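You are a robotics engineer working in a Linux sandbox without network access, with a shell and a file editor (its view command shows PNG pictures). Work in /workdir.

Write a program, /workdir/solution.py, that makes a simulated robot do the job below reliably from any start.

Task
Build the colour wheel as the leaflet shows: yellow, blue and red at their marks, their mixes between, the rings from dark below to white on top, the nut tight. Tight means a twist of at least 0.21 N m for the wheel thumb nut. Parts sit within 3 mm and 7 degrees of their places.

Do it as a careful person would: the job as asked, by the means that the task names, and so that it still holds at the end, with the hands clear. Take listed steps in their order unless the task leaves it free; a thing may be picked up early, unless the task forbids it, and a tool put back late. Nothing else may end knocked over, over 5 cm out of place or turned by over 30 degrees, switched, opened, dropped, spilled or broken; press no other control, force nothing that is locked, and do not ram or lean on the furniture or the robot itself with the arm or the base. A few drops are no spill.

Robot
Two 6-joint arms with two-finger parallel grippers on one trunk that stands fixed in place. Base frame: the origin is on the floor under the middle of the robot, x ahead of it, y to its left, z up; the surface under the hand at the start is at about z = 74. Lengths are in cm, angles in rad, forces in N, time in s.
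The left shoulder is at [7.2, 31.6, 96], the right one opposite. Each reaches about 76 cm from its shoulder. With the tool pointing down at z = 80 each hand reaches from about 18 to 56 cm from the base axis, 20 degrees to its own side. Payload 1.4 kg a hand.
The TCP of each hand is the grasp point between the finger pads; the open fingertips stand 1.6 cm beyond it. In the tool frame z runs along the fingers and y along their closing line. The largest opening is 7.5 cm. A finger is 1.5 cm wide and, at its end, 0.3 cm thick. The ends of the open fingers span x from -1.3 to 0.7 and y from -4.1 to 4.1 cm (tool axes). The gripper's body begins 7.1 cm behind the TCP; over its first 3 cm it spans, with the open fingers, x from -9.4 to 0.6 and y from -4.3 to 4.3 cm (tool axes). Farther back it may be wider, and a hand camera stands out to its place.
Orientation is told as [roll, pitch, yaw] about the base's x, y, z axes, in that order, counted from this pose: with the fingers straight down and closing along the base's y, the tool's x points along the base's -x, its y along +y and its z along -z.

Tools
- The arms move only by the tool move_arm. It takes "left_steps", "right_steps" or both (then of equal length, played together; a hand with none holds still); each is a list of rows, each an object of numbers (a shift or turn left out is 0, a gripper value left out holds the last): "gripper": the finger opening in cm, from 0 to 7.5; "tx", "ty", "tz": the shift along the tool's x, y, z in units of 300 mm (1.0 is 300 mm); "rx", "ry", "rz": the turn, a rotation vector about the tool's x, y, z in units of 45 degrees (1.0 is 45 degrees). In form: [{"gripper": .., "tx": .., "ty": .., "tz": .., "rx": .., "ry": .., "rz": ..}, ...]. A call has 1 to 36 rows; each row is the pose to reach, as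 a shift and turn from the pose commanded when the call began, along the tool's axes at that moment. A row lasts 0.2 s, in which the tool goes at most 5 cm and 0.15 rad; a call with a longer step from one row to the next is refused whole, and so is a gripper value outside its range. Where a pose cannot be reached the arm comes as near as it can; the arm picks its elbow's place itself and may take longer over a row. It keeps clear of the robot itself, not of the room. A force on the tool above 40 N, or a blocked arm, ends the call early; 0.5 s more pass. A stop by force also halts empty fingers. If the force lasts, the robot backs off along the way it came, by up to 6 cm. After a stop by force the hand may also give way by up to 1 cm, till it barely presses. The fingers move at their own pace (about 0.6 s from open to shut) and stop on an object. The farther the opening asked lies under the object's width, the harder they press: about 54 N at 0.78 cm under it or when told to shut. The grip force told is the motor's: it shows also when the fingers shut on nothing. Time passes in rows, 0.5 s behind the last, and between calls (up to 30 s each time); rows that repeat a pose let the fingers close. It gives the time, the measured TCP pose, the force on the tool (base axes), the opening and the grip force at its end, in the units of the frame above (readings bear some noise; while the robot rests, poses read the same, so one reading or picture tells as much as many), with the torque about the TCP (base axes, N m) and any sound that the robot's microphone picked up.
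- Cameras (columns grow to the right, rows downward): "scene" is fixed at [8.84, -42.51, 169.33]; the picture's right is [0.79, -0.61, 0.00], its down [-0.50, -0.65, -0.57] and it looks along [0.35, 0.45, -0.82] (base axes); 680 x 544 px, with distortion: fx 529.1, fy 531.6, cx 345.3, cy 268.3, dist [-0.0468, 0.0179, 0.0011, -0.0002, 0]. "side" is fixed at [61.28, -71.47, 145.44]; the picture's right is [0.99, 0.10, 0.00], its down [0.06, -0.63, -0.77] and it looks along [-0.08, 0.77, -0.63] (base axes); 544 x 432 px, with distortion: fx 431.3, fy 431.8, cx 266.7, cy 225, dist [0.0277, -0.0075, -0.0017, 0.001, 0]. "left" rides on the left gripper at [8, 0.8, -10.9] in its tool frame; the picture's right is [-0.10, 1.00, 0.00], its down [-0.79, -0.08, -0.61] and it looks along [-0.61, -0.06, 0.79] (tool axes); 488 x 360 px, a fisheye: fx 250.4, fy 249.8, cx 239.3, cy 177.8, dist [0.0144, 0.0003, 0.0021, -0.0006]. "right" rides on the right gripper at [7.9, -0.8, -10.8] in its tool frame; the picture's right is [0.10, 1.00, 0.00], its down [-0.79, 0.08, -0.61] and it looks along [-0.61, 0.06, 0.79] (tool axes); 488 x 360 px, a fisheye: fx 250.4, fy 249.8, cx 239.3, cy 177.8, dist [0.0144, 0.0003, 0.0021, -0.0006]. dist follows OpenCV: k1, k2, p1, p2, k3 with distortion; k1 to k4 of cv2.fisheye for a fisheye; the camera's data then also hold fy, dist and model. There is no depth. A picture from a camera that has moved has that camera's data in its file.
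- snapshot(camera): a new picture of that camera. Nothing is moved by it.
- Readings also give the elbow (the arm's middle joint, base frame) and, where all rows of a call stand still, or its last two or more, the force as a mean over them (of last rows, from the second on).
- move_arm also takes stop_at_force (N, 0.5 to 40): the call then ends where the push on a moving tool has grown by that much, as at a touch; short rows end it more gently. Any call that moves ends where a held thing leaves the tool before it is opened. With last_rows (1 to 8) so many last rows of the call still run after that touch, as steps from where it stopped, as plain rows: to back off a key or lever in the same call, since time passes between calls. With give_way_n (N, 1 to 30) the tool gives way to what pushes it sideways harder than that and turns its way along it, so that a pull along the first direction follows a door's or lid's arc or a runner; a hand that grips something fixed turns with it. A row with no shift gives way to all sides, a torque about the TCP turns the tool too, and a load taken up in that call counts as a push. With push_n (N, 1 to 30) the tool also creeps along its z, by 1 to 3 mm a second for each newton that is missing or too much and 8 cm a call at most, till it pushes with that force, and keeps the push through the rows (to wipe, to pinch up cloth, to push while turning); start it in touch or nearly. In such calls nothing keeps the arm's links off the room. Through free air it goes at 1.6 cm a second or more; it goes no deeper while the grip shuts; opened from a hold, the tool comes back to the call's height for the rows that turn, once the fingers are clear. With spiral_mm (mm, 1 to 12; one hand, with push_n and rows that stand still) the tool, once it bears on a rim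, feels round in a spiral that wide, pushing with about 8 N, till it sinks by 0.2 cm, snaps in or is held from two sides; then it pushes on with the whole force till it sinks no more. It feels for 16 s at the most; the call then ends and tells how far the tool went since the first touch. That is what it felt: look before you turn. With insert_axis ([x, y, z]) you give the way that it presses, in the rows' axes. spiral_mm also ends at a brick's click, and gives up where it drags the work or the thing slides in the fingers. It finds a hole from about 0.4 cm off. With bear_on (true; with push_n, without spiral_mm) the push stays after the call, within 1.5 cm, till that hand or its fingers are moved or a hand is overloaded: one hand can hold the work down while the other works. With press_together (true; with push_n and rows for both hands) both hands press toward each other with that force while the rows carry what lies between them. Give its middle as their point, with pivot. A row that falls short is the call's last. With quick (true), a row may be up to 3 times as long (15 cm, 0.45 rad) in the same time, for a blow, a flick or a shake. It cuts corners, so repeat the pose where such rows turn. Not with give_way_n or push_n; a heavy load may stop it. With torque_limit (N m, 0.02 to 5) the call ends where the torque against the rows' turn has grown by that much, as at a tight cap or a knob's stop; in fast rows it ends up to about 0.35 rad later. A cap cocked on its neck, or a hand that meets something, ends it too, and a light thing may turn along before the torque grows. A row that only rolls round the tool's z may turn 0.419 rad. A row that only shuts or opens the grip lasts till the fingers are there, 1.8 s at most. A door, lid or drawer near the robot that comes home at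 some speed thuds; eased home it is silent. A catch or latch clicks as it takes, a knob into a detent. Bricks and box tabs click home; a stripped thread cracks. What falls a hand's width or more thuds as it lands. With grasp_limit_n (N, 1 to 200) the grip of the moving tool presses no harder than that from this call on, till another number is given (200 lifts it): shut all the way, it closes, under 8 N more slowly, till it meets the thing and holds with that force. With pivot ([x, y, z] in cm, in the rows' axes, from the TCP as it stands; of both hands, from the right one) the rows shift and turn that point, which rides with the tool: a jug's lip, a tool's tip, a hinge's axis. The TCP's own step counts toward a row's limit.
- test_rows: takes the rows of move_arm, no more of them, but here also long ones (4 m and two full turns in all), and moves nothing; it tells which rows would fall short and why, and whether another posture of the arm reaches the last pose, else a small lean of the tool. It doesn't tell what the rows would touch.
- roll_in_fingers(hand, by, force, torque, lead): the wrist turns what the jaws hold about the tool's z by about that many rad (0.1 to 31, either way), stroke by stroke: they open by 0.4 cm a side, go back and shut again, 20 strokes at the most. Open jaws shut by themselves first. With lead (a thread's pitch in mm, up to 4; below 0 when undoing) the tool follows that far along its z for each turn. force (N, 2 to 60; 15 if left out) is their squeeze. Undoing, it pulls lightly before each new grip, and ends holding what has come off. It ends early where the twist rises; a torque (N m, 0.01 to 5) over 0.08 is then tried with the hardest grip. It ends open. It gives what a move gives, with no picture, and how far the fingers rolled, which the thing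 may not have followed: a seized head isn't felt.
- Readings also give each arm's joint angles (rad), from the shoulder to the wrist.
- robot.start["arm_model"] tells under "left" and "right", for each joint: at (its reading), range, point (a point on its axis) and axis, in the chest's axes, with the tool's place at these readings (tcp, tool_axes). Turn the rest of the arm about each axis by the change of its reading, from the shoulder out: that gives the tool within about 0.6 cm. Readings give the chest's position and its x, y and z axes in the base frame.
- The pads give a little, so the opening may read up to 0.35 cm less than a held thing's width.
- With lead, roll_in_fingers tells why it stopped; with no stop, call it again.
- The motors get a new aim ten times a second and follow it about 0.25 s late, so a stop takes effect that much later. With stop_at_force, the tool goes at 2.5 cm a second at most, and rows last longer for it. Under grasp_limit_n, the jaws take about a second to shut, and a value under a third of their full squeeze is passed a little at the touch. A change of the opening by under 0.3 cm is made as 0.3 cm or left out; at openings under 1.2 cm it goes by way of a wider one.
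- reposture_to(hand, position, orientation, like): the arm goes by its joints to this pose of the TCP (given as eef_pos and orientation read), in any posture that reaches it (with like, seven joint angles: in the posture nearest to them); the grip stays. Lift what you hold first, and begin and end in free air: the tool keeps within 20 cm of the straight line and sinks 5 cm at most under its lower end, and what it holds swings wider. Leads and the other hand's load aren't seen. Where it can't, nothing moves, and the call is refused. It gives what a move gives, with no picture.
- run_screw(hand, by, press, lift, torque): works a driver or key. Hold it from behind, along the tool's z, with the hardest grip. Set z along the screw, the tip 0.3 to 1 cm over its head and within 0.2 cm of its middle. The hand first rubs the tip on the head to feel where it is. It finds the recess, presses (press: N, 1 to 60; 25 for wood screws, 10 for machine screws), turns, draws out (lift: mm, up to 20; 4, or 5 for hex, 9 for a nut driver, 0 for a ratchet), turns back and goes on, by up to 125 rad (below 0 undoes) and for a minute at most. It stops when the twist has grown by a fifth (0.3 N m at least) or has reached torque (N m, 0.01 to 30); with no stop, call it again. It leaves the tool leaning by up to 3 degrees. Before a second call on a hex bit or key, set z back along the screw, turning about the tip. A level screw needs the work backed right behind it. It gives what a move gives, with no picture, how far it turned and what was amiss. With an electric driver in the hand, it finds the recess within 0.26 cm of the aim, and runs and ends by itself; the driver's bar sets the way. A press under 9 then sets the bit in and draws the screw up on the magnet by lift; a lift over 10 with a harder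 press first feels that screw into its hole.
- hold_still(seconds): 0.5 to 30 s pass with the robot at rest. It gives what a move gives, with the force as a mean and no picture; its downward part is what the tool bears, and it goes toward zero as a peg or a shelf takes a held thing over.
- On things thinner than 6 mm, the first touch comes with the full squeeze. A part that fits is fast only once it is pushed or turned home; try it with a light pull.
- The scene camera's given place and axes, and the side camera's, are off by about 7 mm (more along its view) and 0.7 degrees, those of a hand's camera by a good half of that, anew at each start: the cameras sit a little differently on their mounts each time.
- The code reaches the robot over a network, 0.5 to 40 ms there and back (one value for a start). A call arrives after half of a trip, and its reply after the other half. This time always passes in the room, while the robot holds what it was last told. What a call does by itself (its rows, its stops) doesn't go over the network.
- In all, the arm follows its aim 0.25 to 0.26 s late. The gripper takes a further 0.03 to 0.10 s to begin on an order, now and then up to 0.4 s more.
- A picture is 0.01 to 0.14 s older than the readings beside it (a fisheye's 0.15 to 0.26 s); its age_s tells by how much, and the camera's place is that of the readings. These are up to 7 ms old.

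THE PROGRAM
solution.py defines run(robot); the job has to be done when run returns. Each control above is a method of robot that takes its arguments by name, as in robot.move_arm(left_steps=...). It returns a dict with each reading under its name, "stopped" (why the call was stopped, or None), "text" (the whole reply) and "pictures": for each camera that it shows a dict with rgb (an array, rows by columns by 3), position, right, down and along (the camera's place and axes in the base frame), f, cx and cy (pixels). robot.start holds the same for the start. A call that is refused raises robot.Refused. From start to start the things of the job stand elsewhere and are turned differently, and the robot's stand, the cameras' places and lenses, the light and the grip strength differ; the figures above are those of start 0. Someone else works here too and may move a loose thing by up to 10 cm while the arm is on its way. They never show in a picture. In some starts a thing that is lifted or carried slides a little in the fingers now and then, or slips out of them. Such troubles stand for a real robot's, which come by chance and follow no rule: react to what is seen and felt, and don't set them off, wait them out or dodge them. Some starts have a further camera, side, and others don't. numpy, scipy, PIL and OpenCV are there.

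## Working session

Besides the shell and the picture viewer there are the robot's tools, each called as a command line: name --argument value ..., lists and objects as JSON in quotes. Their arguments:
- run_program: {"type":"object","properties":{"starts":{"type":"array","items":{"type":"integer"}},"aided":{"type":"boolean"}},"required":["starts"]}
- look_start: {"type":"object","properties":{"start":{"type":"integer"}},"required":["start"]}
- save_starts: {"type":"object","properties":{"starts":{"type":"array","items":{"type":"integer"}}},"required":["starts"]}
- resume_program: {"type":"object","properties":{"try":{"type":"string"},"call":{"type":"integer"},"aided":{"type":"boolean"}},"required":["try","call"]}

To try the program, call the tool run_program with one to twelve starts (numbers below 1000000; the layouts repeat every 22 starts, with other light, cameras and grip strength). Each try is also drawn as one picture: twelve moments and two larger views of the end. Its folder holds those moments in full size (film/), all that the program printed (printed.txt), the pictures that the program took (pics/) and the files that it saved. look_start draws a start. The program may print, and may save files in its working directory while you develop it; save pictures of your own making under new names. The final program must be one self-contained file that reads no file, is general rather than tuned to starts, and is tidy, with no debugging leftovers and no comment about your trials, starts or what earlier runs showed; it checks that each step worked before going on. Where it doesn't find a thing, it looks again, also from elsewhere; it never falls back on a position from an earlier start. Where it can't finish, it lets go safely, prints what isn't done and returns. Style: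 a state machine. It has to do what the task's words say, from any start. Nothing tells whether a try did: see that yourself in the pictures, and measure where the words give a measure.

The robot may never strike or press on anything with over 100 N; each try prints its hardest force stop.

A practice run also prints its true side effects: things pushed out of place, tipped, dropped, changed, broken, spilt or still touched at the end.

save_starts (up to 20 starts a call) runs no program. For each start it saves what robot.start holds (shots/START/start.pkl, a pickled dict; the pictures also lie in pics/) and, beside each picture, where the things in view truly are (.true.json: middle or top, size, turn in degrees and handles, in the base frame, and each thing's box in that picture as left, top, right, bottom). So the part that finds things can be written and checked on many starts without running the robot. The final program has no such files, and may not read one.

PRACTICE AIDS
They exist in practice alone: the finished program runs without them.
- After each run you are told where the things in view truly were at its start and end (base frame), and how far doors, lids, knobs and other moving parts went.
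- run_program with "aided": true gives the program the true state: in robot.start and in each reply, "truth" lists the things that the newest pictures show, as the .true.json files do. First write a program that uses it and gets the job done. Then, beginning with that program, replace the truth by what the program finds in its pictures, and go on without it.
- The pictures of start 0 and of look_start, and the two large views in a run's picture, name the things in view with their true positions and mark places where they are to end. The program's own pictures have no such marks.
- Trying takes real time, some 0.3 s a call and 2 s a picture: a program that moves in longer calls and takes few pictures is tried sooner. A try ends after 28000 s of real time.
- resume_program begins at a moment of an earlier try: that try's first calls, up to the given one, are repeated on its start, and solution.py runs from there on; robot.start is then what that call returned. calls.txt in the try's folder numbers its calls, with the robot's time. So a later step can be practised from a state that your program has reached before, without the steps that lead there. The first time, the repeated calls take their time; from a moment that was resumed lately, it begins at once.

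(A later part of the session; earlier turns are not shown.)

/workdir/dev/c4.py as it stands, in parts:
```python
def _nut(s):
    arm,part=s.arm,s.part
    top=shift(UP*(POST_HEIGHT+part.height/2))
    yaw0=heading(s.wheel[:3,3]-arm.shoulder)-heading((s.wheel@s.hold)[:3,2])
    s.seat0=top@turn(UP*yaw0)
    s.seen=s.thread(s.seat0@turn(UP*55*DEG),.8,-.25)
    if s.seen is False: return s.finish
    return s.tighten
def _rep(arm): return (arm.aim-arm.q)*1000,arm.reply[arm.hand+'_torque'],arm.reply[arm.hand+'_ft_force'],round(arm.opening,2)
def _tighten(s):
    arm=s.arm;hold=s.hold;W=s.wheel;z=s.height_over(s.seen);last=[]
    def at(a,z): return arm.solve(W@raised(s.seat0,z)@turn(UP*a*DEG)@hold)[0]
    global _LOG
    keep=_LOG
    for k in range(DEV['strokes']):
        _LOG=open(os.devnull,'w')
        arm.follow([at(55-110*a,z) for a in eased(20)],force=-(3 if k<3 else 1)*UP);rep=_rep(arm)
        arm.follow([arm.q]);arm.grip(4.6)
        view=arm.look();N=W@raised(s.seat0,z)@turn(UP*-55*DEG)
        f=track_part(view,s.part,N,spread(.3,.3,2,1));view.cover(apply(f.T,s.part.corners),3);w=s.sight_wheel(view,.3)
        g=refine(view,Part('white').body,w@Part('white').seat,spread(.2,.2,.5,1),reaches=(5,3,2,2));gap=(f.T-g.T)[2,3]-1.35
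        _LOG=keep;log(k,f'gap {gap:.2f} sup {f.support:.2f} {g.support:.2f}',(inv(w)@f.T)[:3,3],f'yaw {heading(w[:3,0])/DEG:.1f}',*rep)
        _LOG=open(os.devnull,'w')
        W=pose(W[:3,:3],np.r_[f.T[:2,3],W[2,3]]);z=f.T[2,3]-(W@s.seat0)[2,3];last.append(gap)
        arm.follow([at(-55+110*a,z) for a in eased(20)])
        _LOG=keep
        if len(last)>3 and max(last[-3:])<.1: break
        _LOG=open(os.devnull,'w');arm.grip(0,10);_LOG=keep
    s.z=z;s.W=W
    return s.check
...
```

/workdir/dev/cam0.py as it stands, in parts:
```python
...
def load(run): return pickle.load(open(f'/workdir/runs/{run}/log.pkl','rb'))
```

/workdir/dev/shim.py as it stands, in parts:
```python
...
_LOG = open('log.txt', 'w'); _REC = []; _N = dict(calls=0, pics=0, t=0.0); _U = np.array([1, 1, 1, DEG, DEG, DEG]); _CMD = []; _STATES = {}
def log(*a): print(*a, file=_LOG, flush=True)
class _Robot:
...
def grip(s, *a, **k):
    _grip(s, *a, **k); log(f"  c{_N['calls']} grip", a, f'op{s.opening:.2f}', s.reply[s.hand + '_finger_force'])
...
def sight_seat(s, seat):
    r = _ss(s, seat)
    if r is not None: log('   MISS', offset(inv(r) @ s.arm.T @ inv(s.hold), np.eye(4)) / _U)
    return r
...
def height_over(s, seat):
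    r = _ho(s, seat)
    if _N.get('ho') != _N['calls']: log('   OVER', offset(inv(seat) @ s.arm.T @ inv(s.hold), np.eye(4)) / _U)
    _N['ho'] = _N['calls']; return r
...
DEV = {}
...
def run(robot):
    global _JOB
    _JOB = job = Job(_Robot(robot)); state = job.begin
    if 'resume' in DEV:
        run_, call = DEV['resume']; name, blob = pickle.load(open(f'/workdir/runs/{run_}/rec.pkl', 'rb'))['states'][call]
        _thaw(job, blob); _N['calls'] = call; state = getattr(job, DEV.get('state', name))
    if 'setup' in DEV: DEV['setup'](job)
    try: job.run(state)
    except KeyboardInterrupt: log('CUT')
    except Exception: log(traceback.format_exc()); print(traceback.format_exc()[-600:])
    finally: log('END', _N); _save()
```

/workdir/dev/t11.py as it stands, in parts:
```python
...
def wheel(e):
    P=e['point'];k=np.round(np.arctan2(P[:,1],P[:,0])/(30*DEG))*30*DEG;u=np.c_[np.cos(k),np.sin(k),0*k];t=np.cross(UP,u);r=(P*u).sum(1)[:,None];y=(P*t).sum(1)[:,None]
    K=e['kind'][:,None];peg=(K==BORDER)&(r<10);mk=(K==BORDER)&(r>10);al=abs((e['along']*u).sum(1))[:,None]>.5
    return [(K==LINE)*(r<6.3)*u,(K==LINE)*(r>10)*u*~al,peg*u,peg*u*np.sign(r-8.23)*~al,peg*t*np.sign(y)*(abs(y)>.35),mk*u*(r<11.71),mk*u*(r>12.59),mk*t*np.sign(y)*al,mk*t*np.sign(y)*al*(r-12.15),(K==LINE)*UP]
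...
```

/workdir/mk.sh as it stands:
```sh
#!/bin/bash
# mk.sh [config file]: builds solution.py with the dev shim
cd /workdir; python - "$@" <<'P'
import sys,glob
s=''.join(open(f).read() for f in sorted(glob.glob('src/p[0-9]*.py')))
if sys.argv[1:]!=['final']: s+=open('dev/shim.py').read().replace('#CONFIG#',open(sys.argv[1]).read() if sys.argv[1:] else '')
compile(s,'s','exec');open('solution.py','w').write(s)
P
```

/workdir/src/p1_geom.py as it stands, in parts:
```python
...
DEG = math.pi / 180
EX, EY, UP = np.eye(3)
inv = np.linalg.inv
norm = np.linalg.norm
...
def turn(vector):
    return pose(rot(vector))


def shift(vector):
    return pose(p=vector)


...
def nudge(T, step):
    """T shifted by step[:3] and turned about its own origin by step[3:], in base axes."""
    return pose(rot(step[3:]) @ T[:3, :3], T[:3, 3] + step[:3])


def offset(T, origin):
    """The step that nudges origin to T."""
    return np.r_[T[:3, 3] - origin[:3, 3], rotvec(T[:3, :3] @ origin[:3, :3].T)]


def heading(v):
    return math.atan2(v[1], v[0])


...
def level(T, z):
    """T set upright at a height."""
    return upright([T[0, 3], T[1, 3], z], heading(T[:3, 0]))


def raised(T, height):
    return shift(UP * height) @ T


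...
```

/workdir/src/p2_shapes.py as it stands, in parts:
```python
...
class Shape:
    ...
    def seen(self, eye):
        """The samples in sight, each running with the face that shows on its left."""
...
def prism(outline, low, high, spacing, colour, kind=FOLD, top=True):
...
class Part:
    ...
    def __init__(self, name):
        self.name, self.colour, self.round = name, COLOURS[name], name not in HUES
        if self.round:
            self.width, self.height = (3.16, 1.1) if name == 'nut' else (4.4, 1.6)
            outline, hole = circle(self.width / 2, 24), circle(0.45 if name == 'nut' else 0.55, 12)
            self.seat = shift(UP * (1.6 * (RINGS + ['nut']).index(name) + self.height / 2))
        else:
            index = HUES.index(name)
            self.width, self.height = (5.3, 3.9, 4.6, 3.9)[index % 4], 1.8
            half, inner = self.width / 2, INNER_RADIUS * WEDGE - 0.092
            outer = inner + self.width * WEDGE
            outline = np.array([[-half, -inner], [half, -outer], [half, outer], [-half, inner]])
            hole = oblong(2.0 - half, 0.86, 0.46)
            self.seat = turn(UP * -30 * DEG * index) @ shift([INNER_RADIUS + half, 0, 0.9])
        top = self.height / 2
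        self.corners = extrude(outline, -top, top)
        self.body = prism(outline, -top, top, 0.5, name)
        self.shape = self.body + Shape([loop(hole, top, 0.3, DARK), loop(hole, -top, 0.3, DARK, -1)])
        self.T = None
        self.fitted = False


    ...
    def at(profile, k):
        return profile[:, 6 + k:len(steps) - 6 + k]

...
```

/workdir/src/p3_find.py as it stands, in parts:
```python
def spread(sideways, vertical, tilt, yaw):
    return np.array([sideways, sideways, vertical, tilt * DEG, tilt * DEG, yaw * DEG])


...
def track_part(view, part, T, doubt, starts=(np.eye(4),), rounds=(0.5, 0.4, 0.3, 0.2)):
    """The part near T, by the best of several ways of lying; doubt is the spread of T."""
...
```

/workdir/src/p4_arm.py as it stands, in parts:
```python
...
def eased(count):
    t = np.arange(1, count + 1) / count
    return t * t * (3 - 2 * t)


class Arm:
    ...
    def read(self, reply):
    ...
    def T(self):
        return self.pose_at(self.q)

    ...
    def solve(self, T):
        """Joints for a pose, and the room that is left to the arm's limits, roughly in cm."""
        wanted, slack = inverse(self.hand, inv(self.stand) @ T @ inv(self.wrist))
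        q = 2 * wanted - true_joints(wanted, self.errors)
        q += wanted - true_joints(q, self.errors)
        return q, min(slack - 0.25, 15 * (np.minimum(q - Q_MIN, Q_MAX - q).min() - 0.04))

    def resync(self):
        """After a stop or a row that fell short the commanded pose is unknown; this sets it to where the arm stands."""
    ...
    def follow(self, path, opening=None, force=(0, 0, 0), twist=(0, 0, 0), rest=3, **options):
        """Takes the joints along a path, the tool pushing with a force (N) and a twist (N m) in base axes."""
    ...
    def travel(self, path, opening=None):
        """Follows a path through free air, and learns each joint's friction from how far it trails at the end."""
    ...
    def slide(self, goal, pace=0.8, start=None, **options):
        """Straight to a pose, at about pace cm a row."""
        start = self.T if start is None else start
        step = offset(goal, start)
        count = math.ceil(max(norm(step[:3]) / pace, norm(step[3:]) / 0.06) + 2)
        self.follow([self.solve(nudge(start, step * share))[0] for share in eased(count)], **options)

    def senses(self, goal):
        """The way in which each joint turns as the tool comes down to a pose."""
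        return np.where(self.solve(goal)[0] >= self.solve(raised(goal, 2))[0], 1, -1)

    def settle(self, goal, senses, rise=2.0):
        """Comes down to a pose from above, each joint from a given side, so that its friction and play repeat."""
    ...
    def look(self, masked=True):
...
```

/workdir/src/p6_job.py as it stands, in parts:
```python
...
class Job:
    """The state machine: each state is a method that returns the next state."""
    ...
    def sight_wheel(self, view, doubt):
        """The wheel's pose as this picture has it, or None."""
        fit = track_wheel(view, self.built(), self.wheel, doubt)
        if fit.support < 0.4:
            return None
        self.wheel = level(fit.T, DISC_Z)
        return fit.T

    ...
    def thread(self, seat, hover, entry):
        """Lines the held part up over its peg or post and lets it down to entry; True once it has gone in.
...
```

resume_program --try "011_start1" --call 469

```text
start 1: the program ran to its end; ended at 1362 s after 42 calls; force stops 0; side effects: wheel nut is still touched; picture: runs/015_start1/film.png
truly, at the start (base frame, cm): wheel base middle [54.0, 1.0, 80.8], turned -90.0 degrees; yellow colour block middle [53.5, 29.6, 76.1], turned -130.0 degrees; lime colour block middle [45.1, -30.2, 76.1], turned 57.0 degrees; green colour block middle [38.3, 18.7, 75.8], turned 171.0 degrees; teal colour block middle [52.9, -19.0, 76.1], turned -99.0 degrees; blue colour block middle [48.6, 43.6, 76.1], turned 93.0 degrees; indigo colour block middle [39.6, -44.8, 74.9], turned 72.0 degrees; violet colour block middle [66.6, 21.7, 76.1], turned -47.0 degrees; magenta colour block middle [69.7, -42.9, 75.9], turned -124.0 degrees; red colour block middle [38.7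, -17.2, 75.8], turned -164.0 degrees; vermilion colour block middle [67.5, 32.5, 76.1], turned -86.0 degrees; orange colour block middle [60.7, -25.9, 76.1], turned -94.0 degrees; amber colour block middle [36.9, 30.0, 75.5], turned -47.0 degrees; black tone ring middle [62.0, -19.0, 76.0], turned -90.0 degrees; umber tone ring middle [53.0, 21.0, 76.0], turned -90.0 degrees; ochre tone ring middle [51.9, -45.3, 74.8], turned 55.0 degrees
truly, at the end (base frame, cm): wheel base middle [45.6, 1.3, 80.8], turned -75.0 degrees; yellow colour block middle [54.1, 3.6, 77.9], turned -75.0 degrees; lime colour block middle [53.4, -0.9, 77.9], turned -106.0 degrees; green colour block middle [51.5, -4.8, 77.9], turned -136.0 degrees; teal colour block middle [47.7, -6.6, 77.9], turned -166.0 degrees; blue colour block middle [43.2, -7.3, 77.9], turned 165.0 degrees; indigo colour block middle [39.8, -4.5, 77.9], turned 135.0 degrees; violet colour block middle [37.3, -1.0, 77.9], turned 104.0 degrees; magenta colour block middle [69.5, -43.1, 75.8], turned -122.0 degrees; red colour block middle [39.3, 7.5, 77.9], turned 44.0 degrees; vermilion colour block middle [67.1, 32.4, 76.1], turned -86.0 degrees; orange colour block middle [47.8, 9.5, 77.9], turned -15.0 degrees; amber colour block middle [51.3, 7.0, 77.9], turned -45.0 degrees; black tone ring middle [45.5, 1.2, 77.8], turned -61.0 degrees; umber tone ring middle [45.6, 1.2, 79.4], turned -121.0 degrees; ochre tone ring middle [45.6, 1.3, 81.0], turned 159.0 degrees
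Not done: nut
```

```bash
cd /workdir; sed -n '/^S fit_nut/,$p' runs/015_start1/log.txt | cut -c1-200 | grep -v "wheel 0" | sed -E 's/\.[0-9][0-9]? +/ /g;t;' >/dev/null; sed -n '/^S fit_nut/,$p' runs/015_start1/log.txt | cut -c1-200 | grep -v "wheel 0" | tr -s ' '
```

```text
S fit_nut nut c478 t1271 
 c479 r n20 at [44.04 2.51 90.8 ] miss [-0.19 -0.13 -0.34 -0.67 0.62 0.06] op3.06
 c480 r n11 at [44.32 2.47 89.08] miss [ 0.09 -0.17 -0.06 -0.18 0.38 -0.11] op3.06
 #3 nut 0.95/31 [ 0.01 0. -0.02 -0. 0.12 0.02]
 MISS [ 0.02 -0.14 0.67 0.28 0.43 -0.07]
 c482 r n11 at [43.98 2.38 88.74] miss [-0.1 -0.26 0.53 0.02 0.11 -0.44] op3.06
 OVER [-0.12 0.16 0.33 -0.22 -0.24 -0.33]
 c483 r n2 at [43.9 2.5 88.77] miss [-0.08 0.12 0.03 -0.11 -0.11 0.11] F [-0. -0. -4.] op3.06
 OVER [-0.03 0.27 0.37 -0.35 -0.16 -0.22]
 c484 r n12 at [44.02 2.65 89.01] miss [-0.06 0.01 -0.25 -0.33 0.14 0.2 ] op3.06
 #5 nut 0.97/31 [-0.01 0.01 0.01 0.06 0.03 -0.02]
 MISS [ 0.01 0.1 0.61 -0.33 0.13 0.02]
 c486 r n11 at [44.15 2.47 88.71] miss [-0.04 -0.12 0.31 -0.27 0.4 -0.16] op3.04
 OVER [-0.13 -0.05 0.31 0.27 -0.01 -0.37]
 c487 r n2 at [44.14 2.44 88.72] miss [-0.01 -0.03 0.01 -0.17 -0.07 -0.2 ] F [-0. -0. -4.] op3.04
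 OVER [-0.16 -0.05 0.32 0.17 0.14 -0.57]
 c488 r n12 at [44.17 2.49 89.32] miss [-0.02 -0.1 -0.13 -0.3 0.35 0.05] op3.04
 #7 nut 0.99/30 [ 0.01 -0. -0.02 0.01 -0.31 0.01]
 MISS [ 0.05 -0.03 1.02 0.12 -0.37 0.04]
 c490 r n11 at [44. 2.51 88.72] miss [-0.15 -0.06 0.53 -0.36 0.34 -0.15] op3.04
 OVER [ 0.02 0.14 0.41 -0.02 0.06 -0.2 ]
 c491 r n2 at [44.02 2.43 88.73] miss [ 0.02 -0.07 0.01 -0.19 -0.17 0.07] F [-0. -0. -4.] op3.04
 OVER [-0.05 0.1 0.42 -0.23 0.21 -0.13]
 c492 r n12 at [44.04 2.53 89.06] miss [-0.11 -0.03 -0.18 -0.42 0.3 0.14] op3.04
 #9 nut 0.98/31 [ 0. -0. -0.01 0. 0.08 0.01]
 MISS [-0.02 0.02 0.74 -0. 0.14 0.06]
 c494 r n11 at [44.03 2.42 88.64] miss [-0.14 -0.16 0.4 -0.32 0.4 -0.19] op3.04
 OVER [-0.13 0. 0.33 0.12 -0.08 -0.33]
 c495 r n2 at [44.05 2.43 88.75] miss [ 0.01 0.01 0.11 0.05 -0.23 0.12] F [-0. -0. -4.] op3.04
 OVER [-0.12 -0.01 0.43 -0.09 -0.18 -0.2 ]
 c496 r n12 at [44.13 2.47 89.06] miss [-0.05 -0.11 -0.24 -0.53 0.53 -0.04] op3.04
 #11 nut 0.97/30 [-0. 0. 0. -0.03 -0.1 0.02]
 MISS [-0.1 -0.01 0.65 0.31 0.13 -0.19]
 c498 r n11 at [44.12 2.71 88.61] miss [-0.05 0.03 0.21 -0.1 -0.05 0.02] op3.04
 OVER [ 0.15 0.03 0.2 -0.48 -0.54 0.07]
 c499 r n2 at [44.11 2.69 88.39] miss [-0.01 -0.02 -0.21 -0.2 -0.17 -0.04] F [-0. -0. -4.] op3.04
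 OVER [ 0.13 0.03 -0.01 -0.69 -0.38 0.03]
 c500 r n12 at [44.23 2.61 89.57] miss [ 0.06 -0.06 0.12 -0.1 -0.15 0.07] op3.04
 #13 nut 0.97/31 [ 0.01 -0. -0.02 0.04 -0.25 -0. ]
 MISS [ 0.09 -0.07 1.19 -0.5 -0.85 0.08]
 c502 r n11 at [43.89 2.52 88.65] miss [-0.2 -0.1 0.64 -0.32 0.29 -0.23] op3.04
 OVER [-0.1 0.25 0.27 0.38 0.31 -0.3 ]
 c503 r n2 at [43.78 2.58 88.69] miss [-0.12 0.06 0.05 -0.05 -0.12 0.15] F [-0. -0. -4.] op3.04
 OVER [-0.07 0.38 0.31 0.25 0.33 -0.15]
 c504 r n12 at [43.85 2.5 88.72] miss [-0.25 -0.13 -0.33 -0.51 0.57 -0.23] op3.04
 #15 nut 0.94/30 [ 0.01 -0. -0.02 -0.02 -0.08 0.02]
 MISS [-0.2 0.25 0.36 0.58 0.7 -0.33]
 c506 r n11 at [44.21 2.54 88.71] miss [-0.16 -0.21 0.26 -0.47 0.45 -0.11] op3.04
 OVER [-0.06 -0.11 0.34 -0.11 -0.06 0.12]
 c507 r n2 at [44.19 2.5 88.77] miss [-0.03 -0.05 0.06 0.07 -0.35 -0.12] F [-0. -0. -4.] op3.04
 OVER [-0.11 -0.1 0.41 -0.43 -0.2 0. ]
 c508 r n12 at [44.33 2.48 89.22] miss [-0.05 -0.27 -0.28 -0.48 0.39 -0.08] op3.04
 #17 nut 0.97/31 [-0.01 0. 0. 0.06 -0.04 -0.02]
 MISS [ 0.02 -0.15 0.8 -0.1 -0.25 0.31]
 c510 r n11 at [44.12 2.54 88.64] miss [-0.1 -0.22 0.19 -0.46 0.45 -0.06] op3.04
 OVER [ 0.03 0.07 0.22 0.06 -0. 0.02]
 c511 r n2 at [44.07 2.59 88.71] miss [-0.05 0.04 0.07 -0.14 -0.03 -0.3 ] F [-0. -0. -4.] op3.04
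 OVER [ 0.06 0.13 0.29 -0. 0.12 -0.27]
S finish nut c511 t1362 
END {'calls': 511, 'pics': 11, 't': 1361.8, 'states': 6, 'last': 10, 'ho': 511}
```

```bash
cd /workdir; python - <<'P'
s=open('src/p2_shapes.py').read()
s=s.replace("(3.16, 1.1) if name == 'nut'","(3.16, 1.4) if name == 'nut'")
s=s.replace("""        self.body = prism(outline, -top, top, 0.5, name)
""","""        self.body = prism(outline, -top + 0.3 * (name == 'nut'), top, 0.5, name)    # the nut stands on a collar
""")
open('src/p2_shapes.py','w').write(s)
s=open('dev/c4.py').read()
a=s.index("    s.seen=s.thread(");b=s.index("def _rep")
s=s[:a]+"""    seat=s.seat0@turn(UP*55*DEG);hover=.7
    aimed=s.wheel@raised(seat,hover)@s.hold
    s.travel(arm,raised(aimed,2));senses=arm.senses(aimed)
    for _ in range(6):
        arm.settle(aimed,senses);seen=s.sight_seat(seat)
        miss=offset(seen@shift(UP*hover)@s.hold,arm.T);aimed=nudge(aimed,miss)
        if norm(miss[:3])>.6: continue
        arm.settle(raised(aimed,-1.1),senses);s.height_over(seen)
        N=raised(seen,-.3)
        arm.follow([arm.solve(N@turn(UP*-110*DEG*a)@s.hold)[0] for a in eased(22)],force=-3*UP)
        if s.height_over(seen)<-.3: break
        arm.slide(raised(arm.T,2));arm.follow([arm.solve(raised(N,2)@turn(UP*-110*DEG*(1-a))@s.hold)[0] for a in eased(22)])
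    s.seen=seen
    return s.tighten
"""+s[b:]
s=s.replace("""        arm.follow([at(55-110*a,z) for a in eased(20)],force=-(3 if k<3 else 1)*UP);rep=_rep(arm)""","""        if k: arm.follow([at(55-110*a,z) for a in eased(20)],force=-(3 if k<3 else 1)*UP)
        rep=_rep(arm)""").replace("-1.35","-1.5")
open('dev/c4.py','w').write(s)
P
./mk.sh dev/c4.py
```

```text
(no output)
```

resume_program --try "011_start1" --call 469

```text
start 1: the program ran to its end; ended at 1694 s after 135 calls; force stops 0; side effects: wheel nut is still touched; picture: runs/016_start1/film.png
truly, at the start (base frame, cm): wheel base middle [54.0, 1.0, 80.8], turned -90.0 degrees; yellow colour block middle [53.5, 29.6, 76.1], turned -130.0 degrees; lime colour block middle [45.1, -30.2, 76.1], turned 57.0 degrees; green colour block middle [38.3, 18.7, 75.8], turned 171.0 degrees; teal colour block middle [52.9, -19.0, 76.1], turned -99.0 degrees; blue colour block middle [48.6, 43.6, 76.1], turned 93.0 degrees; indigo colour block middle [39.6, -44.8, 74.9], turned 72.0 degrees; violet colour block middle [66.6, 21.7, 76.1], turned -47.0 degrees; magenta colour block middle [69.7, -42.9, 75.9], turned -124.0 degrees; red colour block middle [38.7, -17.2, 75.8], turned -164.0 degrees; vermilion colour block middle [67.5, 32.5, 76.1], turned -86.0 degrees; orange colour block middle [60.7, -25.9, 76.1], turned -94.0 degrees; amber colour block middle [36.9, 30.0, 75.5], turned -47.0 degrees; black tone ring middle [62.0, -19.0, 76.0], turned -90.0 degrees; umber tone ring middle [53.0, 21.0, 76.0], turned -90.0 degrees; ochre tone ring middle [51.9, -45.3, 74.8], turned 55.0 degrees
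truly, at the end (base frame, cm): wheel base middle [45.6, 1.3, 80.8], turned -75.0 degrees; yellow colour block middle [54.1, 3.6, 77.9], turned -75.0 degrees; lime colour block middle [53.5, -0.8, 77.9], turned -106.0 degrees; green colour block middle [51.6, -4.7, 77.9], turned -136.0 degrees; teal colour block middle [47.7, -6.6, 77.9], turned -166.0 degrees; blue colour block middle [43.3, -7.3, 77.9], turned 165.0 degrees; indigo colour block middle [39.8, -4.5, 77.9], turned 135.0 degrees; violet colour block middle [37.4, -0.9, 77.9], turned 104.0 degrees; magenta colour block middle [69.5, -43.2, 75.8], turned -122.0 degrees; red colour block middle [39.3, 7.5, 77.9], turned 44.0 degrees; vermilion colour block middle [67.1, 32.4, 76.1], turned -86.0 degrees; orange colour block middle [47.8, 9.5, 77.9], turned -15.0 degrees; amber colour block middle [51.4, 7.0, 77.9], turned -45.0 degrees; black tone ring middle [45.5, 1.3, 77.8], turned -61.0 degrees; umber tone ring middle [45.6, 1.2, 79.4], turned -121.0 degrees; ochre tone ring middle [45.7, 1.3, 81.0], turned 159.0 degrees
Not done: nut
```

```bash
cd /workdir; sed -n '/^S fit_nut/,$p' runs/016_start1/log.txt | cut -c1-200 | grep -v "wheel 0" | tr -s ' ' | python -c "
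import sys,re
for l in sys.stdin: print(re.sub(r'\[([-\d. ]+)\] \[(?=-?\d+\.\d+,)',lambda m:'['+' '.join(str(round(float(x))) for x in m.group(1).split())+'] [',l.rstrip()))"
```

```text
S fit_nut nut c478 t1271
 c479 r n23 at [44.12 2.5 90.92] miss [-0.1 -0.26 -0.39 -0.39 0.41 -0.04] op3.08
 c480 r n11 at [44.22 2.66 89.22] miss [-0.01 -0.1 -0.09 -0.22 0.19 -0.01] op3.08
 #3 nut 0.97/31 [ 0.01 0.01 -0.01 -0.03 0.1 0.03]
 MISS [ 0.01 -0.07 0.51 0.33 0.32 -0.07]
 c482 r n11 at [43.86 2.68 88.69] miss [-0.29 -0.06 0.29 -0.36 0.36 -0.13] op3.08
 OVER [ 0.04 0.29 -0.03 0.17 0.13 -0.13]
 c483 r n22 at [44.03 3.01 88.06] miss [ 0.23 0.05 -0.35 0.05 -0.23 0.24] F [-0. -0. -3.] op3.06
 OVER [ 0.04 -0.23 -0.65 -0.11 -0.25 -109.76]
S tighten nut c483 t1293
0 gap 0.88 sup 0.90 0.75 [ 0.08 -0.09 9.65] yaw 14.8 [12 37 -10 42 15 27] [-0.02, 0.07, 0.07] [-1.9, -2.0, 0.8] 3.06
1 gap 0.81 sup 0.86 0.79 [ 0.15 -0.11 9.55] yaw 14.8 [8 44 -14 32 21 24] [0.02, 0.03, 0.06] [-1.8, -2.6, 2.4] 3.09
2 gap 0.79 sup 0.88 0.78 [ 0.1 -0.09 9.54] yaw 14.8 [8 40 -4 21 22 24] [0.01, 0.03, 0.07] [-2.6, -2.0, 2.8] 3.15
3 gap 0.76 sup 0.90 0.79 [ 0.09 -0.09 9.52] yaw 14.8 [10 37 -26 33 28 22] [0.09, -0.01, 0.07] [-3.0, -3.0, 0.1] 3.1
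4 gap 0.69 sup 0.89 0.81 [ 0.14 -0.1 9.45] yaw 14.8 [9 31 -12 22 28 21] [0.06, -0.04, 0.04] [-3.1, -3.0, -0.3] 3.09
5 gap 0.67 sup 0.87 0.77 [ 0.15 -0.1 9.41] yaw 14.9 [5 39 -28 32 28 23] [-0.01, 0.02, 0.07] [-2.9, -2.7, 0.1] 3.17
6 gap 0.62 sup 0.88 0.70 [ 0.15 -0.1 9.38] yaw 14.8 [8 30 -8 15 27 23] [0.01, 0.03, 0.1] [-2.5, -3.1, 0.7] 3.08
7 gap 0.60 sup 0.90 0.69 [ 0.11 -0.1 9.35] yaw 14.9 [8 33 -19 26 30 28] [-0.02, 0.05, 0.05] [-2.1, -2.7, -0.6] 3.15
8 gap 0.56 sup 0.89 0.73 [ 0.1 -0.07 9.33] yaw 14.7 [9 34 -21 29 24 28] [-0.01, 0.02, 0.05] [-2.7, -3.2, -0.1] 3.13
9 gap 0.49 sup 0.86 0.75 [ 0.16 -0.11 9.25] yaw 14.8 [9 32 -19 29 23 26] [-0.02, 0.07, 0.07] [-1.2, -3.2, 0.0] 3.08
10 gap 0.46 sup 0.88 0.66 [ 0.1 -0.08 9.25] yaw 14.8 [7 41 -34 39 23 30] [-0.01, 0.07, 0.06] [-3.0, -2.6, -0.6] 3.15
11 gap 0.48 sup 0.90 0.75 [ 0.06 -0.07 9.22] yaw 14.8 [7 41 -34 43 25 22] [0.01, 0.02, 0.09] [-2.6, -2.4, -0.2] 3.12
12 gap 0.40 sup 0.88 0.71 [ 0.14 -0.1 9.16] yaw 14.8 [8 34 -22 33 20 24] [-0.05, 0.08, 0.03] [-2.1, -2.7, -0.3] 3.08
13 gap 0.37 sup 0.88 0.68 [ 0.1 -0.08 9.14] yaw 14.6 [11 39 -29 36 32 26] [-0.01, 0.0, 0.07] [-2.8, -2.1, -0.2] 3.17
14 gap 0.32 sup 0.86 0.71 [ 0.12 -0.09 9.09] yaw 14.7 [4 37 -26 29 32 28] [0.02, 0.04, 0.08] [-3.7, -1.8, 0.7] 3.08
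15 gap 0.24 sup 0.87 0.60 [ 0.15 -0.1 9.03] yaw 15.0 [7 34 -21 25 34 28] [-0.01, 0.04, 0.06] [-2.3, -1.6, 0.5] 3.13
16 gap 0.27 sup 0.88 0.72 [ 0.09 -0.07 9.03] yaw 14.8 [12 30 -10 21 29 24] [0.06, -0.01, 0.05] [-2.5, -3.0, 0.5] 3.12
17 gap 0.20 sup 0.83 0.71 [ 0.14 -0.1 8.96] yaw 14.7 [5 33 -16 25 30 28] [-0.05, 0.09, 0.07] [-1.4, -2.0, 1.2] 3.08
18 gap 0.17 sup 0.82 0.70 [ 0.1 -0.07 8.95] yaw 14.8 [9 40 -34 38 30 24] [-0.04, 0.07, 0.05] [-2.3, -3.0, 1.4] 3.15
19 gap 0.09 sup 0.78 0.67 [ 0.18 -0.11 8.86] yaw 14.9 [9 43 -40 42 35 33] [-0.03, 0.0, 0.06] [-3.2, -2.7, 0.0] 3.08
```

```bash
cd /workdir; tail -4 runs/016_start1/calls.txt; cat runs/016_start1/printed.txt; python - <<'P'
exec(open('/workdir/dev/base.py').read())
D=pickle.load(open(f'/workdir/runs/016_start1/rec.pkl','rb'))
for c in D['cmd'][-7:]:
    print(c['call'],len(c['path']),'goal',c['path'][-1],'q',c['q'],'trail',((c['aim']-c['q'])*1000).round(),c['reply']['stopped'],c['reply']['right_opening'],c['reply']['right_finger_force'],c['reply']['right_torque'],c['reply']['right_ft_force'])
print(D['cmd'][-1]['reply'].keys())
P
```

```text
601 1683.2 s move_arm
602 1686.3 s move_arm
603 1693.4 s move_arm
604 1693.8 s move_arm
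Not done: nut
592 1 goal [0.72 0.88 0.98 1.06 1.94 0.9 ] q [0.72 0.88 0.98 1.06 1.94 0.9 ] trail [  9.  25. -16.  24.  24.  17.] None 3.15 10.9 [0.11, -0.02, 0.02] [-1.4, -2.3, 0.7]
595 20 goal [ 0.61  0.88  0.98  1.05  1.2  -1.03] q [ 0.6   0.87  0.99  1.05  1.2  -1.03] trail [ -9.  31. -27.  31. -24. -19.] None 4.54 0.0 [-0.02, 0.01, -0.06] [-1.8, -1.3, -0.6]
597 20 goal [0.72 0.89 0.96 1.07 1.95 0.91] q [0.72 0.88 0.99 1.06 1.94 0.89] trail [  9.  43. -40.  42.  35.  33.] None 3.08 6.4 [-0.03, 0.0, 0.06] [-3.2, -2.7, 0.0]
598 1 goal [0.72 0.88 0.99 1.06 1.94 0.89] q [0.72 0.87 0.99 1.06 1.94 0.9 ] trail [  9.  27. -16.  24.  23.  17.] None 3.08 6.7 [-0.03, 0.01, 0.05] [-1.1, -2.7, 0.3]
601 20 goal [ 0.61  0.88  0.98  1.05  1.2  -1.03] q [ 0.61  0.88  0.99  1.04  1.2  -1.03] trail [ -9.  29. -24.  34. -22. -18.] None 4.58 0.0 [-0.04, -0.05, -0.03] [-2.7, -1.3, -1.1]
603 20 goal [0.72 0.89 0.96 1.07 1.95 0.91] q [0.71 0.9  0.95 1.05 2.01 0.91] trail [ 23.  25.  -0.  50. -34.  18.] None 1.4 0.5 [-0.02, -0.02, 0.02] [0.1, -1.4, 0.2]
604 1 goal [0.71 0.9  0.95 1.05 2.01 0.91] q [0.71 0.9  0.95 1.05 2.01 0.92] trail [0. 0. 0. 0. 0. 0.] stopped in row 1 (right hand): the held thing left the tool; the commanded pose is now the measured one 0.63 1.2 [-0.01, -0.04, 0.05] [0.1, -2.5, 1.1]
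dict_keys(['stopped', 't', 'left_eef_pos', 'left_orientation', 'left_ft_force', 'left_torque', 'left_opening', 'left_finger_force', 'left_joint angles', 'left_elbow', 'right_eef_pos', 'right_orientation', 'right_ft_force', 'right_torque', 'right_opening', 'right_finger_force', 'right_joint angles', 'right_elbow', "right joints allow a turn about the tool's z of", 'chest position', 'chest axes', 'stopped in row 1 (right hand)'])
```

```bash
cd /workdir; python - <<'P'
s=open('dev/shim.py').read()
s=s.replace("""_N['calls'] = call; state""","""_N['calls'] = DEV.get('call', call); state""")
s=s.replace("""    if 'setup' in DEV:""","""    if 'call' in DEV:
        for a in job.arms: a.aim, a.astray = None, True; a.read(robot.start)
    if 'setup' in DEV:""")
s=s.replace("""def log(*a): print(*a, file=_LOG, flush=True)""","""def log(*a, force=False):
    if force or not DEV.get('quiet') or 'REPLY' in str(a[0]) or 'Trace' in str(a[0]): print(*a, file=_LOG, flush=True)""")
open('dev/shim.py','w').write(s)
P
cat > dev/c5.py <<'P'
def _rep(arm): return ((arm.aim-arm.q)*1000).round().astype(int),arm.reply[arm.hand+'_torque'],arm.reply[arm.hand+'_ft_force'],round(arm.opening,2)
def _exp(s):
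    arm=s.arm;hold=s.hold;arm.resync()
    N=s.wheel@shift(UP*8.8)@turn(UP*(heading((inv(s.wheel)@arm.T@inv(hold))[:3,0])))
    N=track_part(arm.look(),s.part,N,spread(.3,.3,1,1)).T;N=level(N,N[2,3])
    arm.slide(N@hold);arm.grip(0);DEV['quiet']=1
    def ang(): return -heading((inv(N)@arm.T@inv(hold))[:3,0])
    def to(a): arm.follow([arm.solve(N@turn(-UP*a)@hold)[0]],rest=2)
    lead=.04
    for k in range(90):
        a=ang();to(a+lead)
        if k%4==0 or ang()-a<.025: log(k,f'lead {lead:.2f} ang {ang()/DEG:.1f}',*_rep(arm),force=True)
        if ang()-a<.008: lead+=.015
        if lead>.2 or ang()>130*DEG: break
    for k in range(14):
        a=ang();to(a-.01*(k+1));log(k,f'back ang {ang()/DEG:.1f}',*_rep(arm),force=True)
    DEV['quiet']=0
    arm.follow([arm.q]);arm.grip(5);w=s.sight_wheel(arm.look(),.5);log('yaw',heading(w[:3,0])/DEG)
    return s.finish
Job.exp=_exp
DEV.update(resume=('016_start1',483),call=601,state='exp')
P
./mk.sh dev/c5.py
```

```text
(no output)
```

resume_program --try "016_start1" --call 601

```text
start 1: the program ran to its end; ended at 1811 s after 111 calls; force stops 0; side effects: none; picture: runs/017_start1/film.png
truly, at the start (base frame, cm): wheel base middle [54.0, 1.0, 80.8], turned -90.0 degrees; yellow colour block middle [53.5, 29.6, 76.1], turned -130.0 degrees; lime colour block middle [45.1, -30.2, 76.1], turned 57.0 degrees; green colour block middle [38.3, 18.7, 75.8], turned 171.0 degrees; teal colour block middle [52.9, -19.0, 76.1], turned -99.0 degrees; blue colour block middle [48.6, 43.6, 76.1], turned 93.0 degrees; indigo colour block middle [39.6, -44.8, 74.9], turned 72.0 degrees; violet colour block middle [66.6, 21.7, 76.1], turned -47.0 degrees; magenta colour block middle [69.7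, -42.9, 75.9], turned -124.0 degrees; red colour block middle [38.7, -17.2, 75.8], turned -164.0 degrees; vermilion colour block middle [67.5, 32.5, 76.1], turned -86.0 degrees; orange colour block middle [60.7, -25.9, 76.1], turned -94.0 degrees; amber colour block middle [36.9, 30.0, 75.5], turned -47.0 degrees; black tone ring middle [62.0, -19.0, 76.0], turned -90.0 degrees; umber tone ring middle [53.0, 21.0, 76.0], turned -90.0 degrees; ochre tone ring middle [51.9, -45.3, 74.8], turned 55.0 degrees
truly, at the end (base frame, cm): wheel base middle [45.5, 1.3, 80.8], turned -76.0 degrees; yellow colour block middle [54.1, 3.5, 77.9], turned -76.0 degrees; lime colour block middle [53.4, -0.9, 77.9], turned -106.0 degrees; green colour block middle [51.5, -4.8, 77.9], turned -136.0 degrees; teal colour block middle [47.6, -6.6, 77.9], turned -166.0 degrees; blue colour block middle [43.1, -7.2, 77.9], turned 164.0 degrees; indigo colour block middle [39.7, -4.4, 77.9], turned 134.0 degrees; violet colour block middle [37.3, -0.8, 77.9], turned 104.0 degrees; magenta colour block middle [69.5, -43.2, 75.8], turned -121.0 degrees; red colour block middle [39.3, 7.6, 77.9], turned 44.0 degrees; vermilion colour block middle [67.1, 32.4, 76.1], turned -86.0 degrees; orange colour block middle [47.8, 9.5, 77.9], turned -16.0 degrees; amber colour block middle [51.4, 7.0, 77.9], turned -46.0 degrees; black tone ring middle [45.5, 1.3, 77.8], turned -62.0 degrees; umber tone ring middle [45.6, 1.3, 79.4], turned -123.0 degrees; ochre tone ring middle [45.6, 1.3, 81.0], turned 157.0 degrees
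Not done: nut
```

```bash
cd /workdir; cut -c1-200 runs/017_start1/log.txt | tr -s ' '
```

```text
 RESYNC right
 #0 nut 0.75/40 [ 0.06 0.21 0.14 -0.71 -0.07 -0.05]
 c604 r n3 at [44.42 2.75 87.34] miss [ 0.2 -0.11 -0. 0.29 -0.2 0.18] op4.58
 c605 grip (0,) op3.08 52.1
0 lead 0.04 ang 1.9 [ 14 -26 4 -23 30 22] [0.1, 0.14, 0.05] [2.9, 2.0, 1.0] 3.08
4 lead 0.04 ang 10.6 [ 14 -26 5 -22 31 26] [0.06, -0.04, 0.09] [2.1, 0.9, 1.7] 3.06
8 lead 0.04 ang 18.2 [ 13 -33 18 -35 31 30] [0.07, -0.04, 0.12] [2.8, 0.6, 1.2] 3.04
12 lead 0.04 ang 26.1 [ 13 -32 16 -33 28 27] [0.11, 0.12, 0.13] [2.6, 0.6, 1.3] 3.04
16 lead 0.04 ang 33.1 [ 14 -36 21 -36 31 31] [0.1, 0.13, 0.19] [3.6, 1.1, 0.6] 3.04
17 lead 0.04 ang 34.5 [ 14 -37 25 -39 35 36] [0.14, 0.12, 0.18] [2.8, 1.1, 1.2] 3.04
19 lead 0.04 ang 37.4 [ 14 -33 15 -29 35 39] [0.05, 0.24, 0.22] [3.1, 1.0, 0.8] 3.04
20 lead 0.04 ang 38.8 [ 14 -29 6 -23 35 37] [0.18, 0.15, 0.25] [2.0, 0.5, -0.2] 3.04
21 lead 0.04 ang 40.0 [ 14 -28 2 -21 35 39] [0.19, 0.13, 0.23] [2.3, 1.9, -0.1] 3.04
22 lead 0.04 ang 41.2 [ 15 -27 1 -20 36 41] [0.16, 0.11, 0.24] [2.4, 0.7, -0.9] 3.04
23 lead 0.04 ang 42.3 [ 15 -28 1 -22 35 42] [0.24, 0.18, 0.28] [3.1, -0.2, -1.2] 3.04
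24 lead 0.04 ang 43.3 [ 15 -30 2 -25 37 45] [0.16, 0.11, 0.33] [2.6, -0.2, -1.3] 3.04
25 lead 0.04 ang 44.3 [ 15 -33 3 -30 38 43] [0.22, 0.15, 0.3] [3.0, -0.5, -0.8] 3.04
26 lead 0.04 ang 45.3 [ 16 -34 7 -32 37 45] [0.2, 0.18, 0.3] [2.8, -0.2, -1.2] 3.04
27 lead 0.04 ang 45.9 [ 15 -31 11 -26 40 49] [0.15, 0.22, 0.34] [3.9, 1.0, 0.6] 3.04
28 lead 0.04 ang 46.7 [ 16 -30 6 -22 40 48] [0.15, 0.18, 0.37] [4.2, 0.1, 0.5] 3.04
29 lead 0.04 ang 47.2 [ 15 -29 -19 -21 39 51] [0.28, 0.16, 0.38] [0.9, -1.8, -3.1] 3.04
30 lead 0.04 ang 47.9 [ 16 -29 -19 -18 39 49] [0.23, 0.21, 0.38] [1.9, -0.8, -3.9] 3.04
31 lead 0.04 ang 48.5 [ 15 -29 -18 -15 40 51] [0.29, 0.23, 0.35] [2.3, -1.2, -4.6] 3.04
32 lead 0.04 ang 48.9 [ 16 -30 -18 -12 42 54] [0.25, 0.16, 0.35] [2.9, -0.7, -4.0] 3.04
33 lead 0.06 ang 50.2 [ 16 -30 -18 -12 41 54] [0.29, 0.11, 0.42] [1.6, -0.7, -5.4] 3.04
34 lead 0.06 ang 51.3 [ 15 -31 -16 -12 43 56] [0.23, 0.15, 0.48] [0.9, -1.5, -4.4] 3.04
35 lead 0.06 ang 52.3 [ 15 -31 -19 -9 43 57] [0.25, 0.22, 0.5] [3.3, 0.6, -2.7] 3.04
36 lead 0.06 ang 53.2 [ 16 -31 -18 -6 45 59] [0.22, 0.16, 0.51] [2.6, 0.0, -4.2] 3.04
37 lead 0.06 ang 54.1 [ 16 -31 -18 -2 45 61] [0.25, 0.18, 0.48] [3.1, 0.5, -4.2] 3.04
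38 lead 0.06 ang 54.8 [ 15 -31 -20 3 45 61] [0.24, 0.23, 0.49] [3.3, -0.2, -3.6] 3.04
39 lead 0.06 ang 55.7 [ 16 -30 -21 32 43 61] [0.32, 0.14, 0.55] [1.8, -1.8, -4.3] 3.04
40 lead 0.06 ang 56.3 [ 15 -30 -22 31 43 66] [0.35, 0.17, 0.56] [2.3, -0.6, -4.1] 3.04
41 lead 0.06 ang 56.8 [ 16 -27 -22 31 44 67] [0.26, 0.12, 0.54] [2.6, -1.0, -4.1] 3.04
42 lead 0.06 ang 57.3 [ 15 -26 -21 30 43 67] [0.26, 0.11, 0.57] [1.2, -2.0, -5.0] 3.06
43 lead 0.06 ang 57.6 [ 16 -25 -21 31 46 71] [0.21, 0.0, 0.6] [1.3, -1.0, -6.0] 3.06
44 lead 0.07 ang 58.6 [ 14 -23 -23 33 44 73] [0.18, 0.07, 0.68] [1.5, -1.7, -4.7] 3.06
45 lead 0.07 ang 59.4 [ 13 -20 -24 33 43 75] [0.21, 0.09, 0.66] [2.5, -1.4, -5.1] 3.06
46 lead 0.07 ang 60.1 [ 14 28 -22 33 45 78] [0.21, 0.13, 0.64] [-1.2, -3.9, 0.1] 3.06
47 lead 0.07 ang 60.7 [ 13 29 -24 35 43 80] [0.2, 0.11, 0.72] [-0.5, -3.4, 0.3] 3.06
48 lead 0.07 ang 61.3 [ 14 29 -25 36 43 81] [0.18, 0.11, 0.65] [-1.5, -2.8, -0.2] 3.08
49 lead 0.07 ang 62.3 [ 14 29 -22 34 38 74] [0.16, 0.1, 0.58] [-1.7, -3.8, -0.3] 3.08
50 lead 0.07 ang 63.3 [ 13 30 -24 34 40 74] [0.09, 0.07, 0.63] [-0.8, -4.3, 0.2] 3.08
51 lead 0.07 ang 64.1 [ 12 31 -26 36 40 76] [0.04, 0.05, 0.57] [0.1, -3.3, 0.0] 3.08
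52 lead 0.07 ang 65.1 [ 13 32 -27 35 40 73] [0.09, 0.05, 0.6] [-0.5, -3.1, 0.6] 3.08
53 lead 0.07 ang 66.2 [ 12 31 -25 33 40 73] [0.06, 0.01, 0.57] [-1.6, -2.7, 0.0] 3.09
55 lead 0.07 ang 68.9 [ 12 32 -28 36 40 70] [0.1, 0.08, 0.51] [-1.0, -2.8, -0.6] 3.09
56 lead 0.07 ang 70.6 [ 12 28 -19 26 37 61] [0.13, 0.07, 0.41] [-1.3, -1.7, 0.6] 3.09
60 lead 0.07 ang 80.1 [ 14 24 -13 23 31 32] [0.06, 0.02, 0.13] [-2.5, -2.7, -0.8] 3.04
63 lead 0.07 ang 86.2 [ 13 24 -15 25 42 68] [0.1, 0.09, 0.46] [-1.7, -2.9, 0.5] 3.01
64 lead 0.07 ang 87.1 [ 14 29 -24 33 43 76] [0.19, 0.03, 0.62] [-1.5, -4.3, -0.2] 3.01
65 lead 0.07 ang 87.8 [ 13 32 -28 37 40 80] [0.14, 0.03, 0.66] [-1.0, -2.5, 0.1] 3.01
66 lead 0.07 ang 88.2 [ 11 33 -31 41 40 84] [0.12, 0.06, 0.66] [-2.0, -3.7, -0.6] 3.01
67 lead 0.09 ang 89.3 [ 11 38 -39 49 38 88] [0.11, 0.06, 0.7] [-1.0, -3.9, -0.1] 3.03
68 lead 0.09 ang 90.3 [ 12 28 -22 32 40 90] [0.0, 0.07, 0.7] [-1.3, -4.2, -0.6] 3.03
69 lead 0.09 ang 91.1 [ 11 26 -18 30 41 92] [0.07, 0.08, 0.75] [-2.1, -2.8, -0.2] 3.03
70 lead 0.09 ang 92.3 [ 10 26 -16 27 34 87] [0.26, 0.01, 0.78] [-2.5, -4.8, -0.9] 3.04
71 lead 0.09 ang 93.1 [ 9 31 -25 35 36 93] [0.02, 0.04, 0.77] [-1.3, -3.5, -0.3] 3.04
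72 lead 0.09 ang 94.3 [ 8 22 -9 22 37 86] [0.03, 0.05, 0.69] [-2.1, -3.9, -0.5] 3.04
73 lead 0.09 ang 95.4 [ 8 24 -13 30 40 86] [0.05, 0.07, 0.67] [-0.6, -3.2, 0.3] 3.06
74 lead 0.09 ang 96.8 [ 7 33 -29 36 38 80] [0.05, 0.09, 0.65] [-1.5, -2.6, -0.2] 3.08
76 lead 0.09 ang 100.3 [ 7 31 -25 30 42 74] [0.06, 0.05, 0.57] [-2.4, -2.4, 0.1] 3.09
80 lead 0.09 ang 111.1 [ 4 32 -29 32 40 46] [0.05, 0.03, 0.3] [-3.3, -2.9, 0.1] 3.08
84 lead 0.09 ang 122.3 [ 4 31 -26 34 30 74] [0.04, 0.13, 0.6] [-1.7, -2.5, 0.7] 3.01
85 lead 0.09 ang 123.4 [-14 35 -37 43 34 87] [0.02, 0.11, 0.69] [-2.8, -2.6, -0.7] 3.03
86 lead 0.09 ang 124.6 [-14 27 -18 31 36 87] [-0.05, 0.18, 0.64] [-1.4, -1.7, 0.5] 3.03
87 lead 0.09 ang 125.6 [-13 32 -28 38 36 91] [0.02, 0.1, 0.72] [-2.2, -2.6, -0.3] 3.04
88 lead 0.09 ang 127.1 [-13 32 -30 39 38 82] [0.06, 0.09, 0.7] [-3.3, -1.2, -0.2] 3.04
0 back ang 128.7 [-12 -32 17 -41 34 -28] [-0.02, 0.13, -0.12] [0.8, 3.1, 2.2] 3.06
1 back ang 128.0 [-12 -20 -11 -21 33 -28] [-0.09, 0.15, -0.13] [1.6, 4.5, 1.5] 3.04
2 back ang 127.1 [-12 -22 -8 -41 30 -37] [0.14, -0.1, -0.13] [-0.3, 2.8, -0.5] 3.04
3 back ang 125.4 [-13 -33 16 -39 27 -31] [0.1, -0.04, -0.09] [0.8, 3.4, 0.5] 3.03
4 back ang 123.6 [-13 -41 31 -53 22 -40] [0.12, -0.07, -0.25] [0.0, 4.0, 2.0] 3.01
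5 back ang 121.9 [-11 -34 19 -46 -19 -53] [-0.02, -0.1, -0.36] [0.9, 2.6, 1.4] 3.01
6 back ang 120.5 [-10 -35 21 -50 -16 -67] [0.01, -0.06, -0.53] [2.3, 3.3, 1.6] 3.01
7 back ang 119.3 [ -6 -35 22 -52 -18 -78] [0.06, -0.02, -0.65] [0.9, 2.6, 0.4] 3.01
8 back ang 117.5 [ 11 -25 -1 -35 -27 -82] [0.15, -0.01, -0.67] [0.3, 1.7, 0.5] 3.03
9 back ang 115.1 [ 10 -29 7 -39 -32 -82] [0.17, -0.04, -0.66] [2.6, 1.3, 0.7] 3.03
10 back ang 111.5 [-10 -27 3 -34 -25 -67] [-0.16, 0.01, -0.62] [2.3, 3.7, 1.6] 3.03
11 back ang 107.6 [ -5 -36 21 -50 -22 -71] [0.09, -0.06, -0.5] [1.8, 2.4, 1.9] 3.03
12 back ang 102.8 [ -3 -38 25 -52 -25 -67] [0.27, -0.03, -0.44] [1.3, 0.9, 1.4] 3.03
13 back ang 96.8 [ -9 -35 18 -44 -22 -54] [0.14, -0.1, -0.3] [0.1, 1.9, -0.2] 3.03
 c710 r n1 at [43.71 2.95 87.16] miss [-0.03 -0.02 -0.04 -0.05 0.06 -0. ] op3.03
 c711 grip (5,) op5.03 0.1
 #1 wheel 0.73/395 [-0.1 -0. -0.01 -0.14 -0.02 -0.8 ]
yaw 14.02500941114842
S finish nut c712 t1811 
END {'calls': 712, 'pics': 2, 't': 1810.9, 'last': 1, 'states': 1}
```

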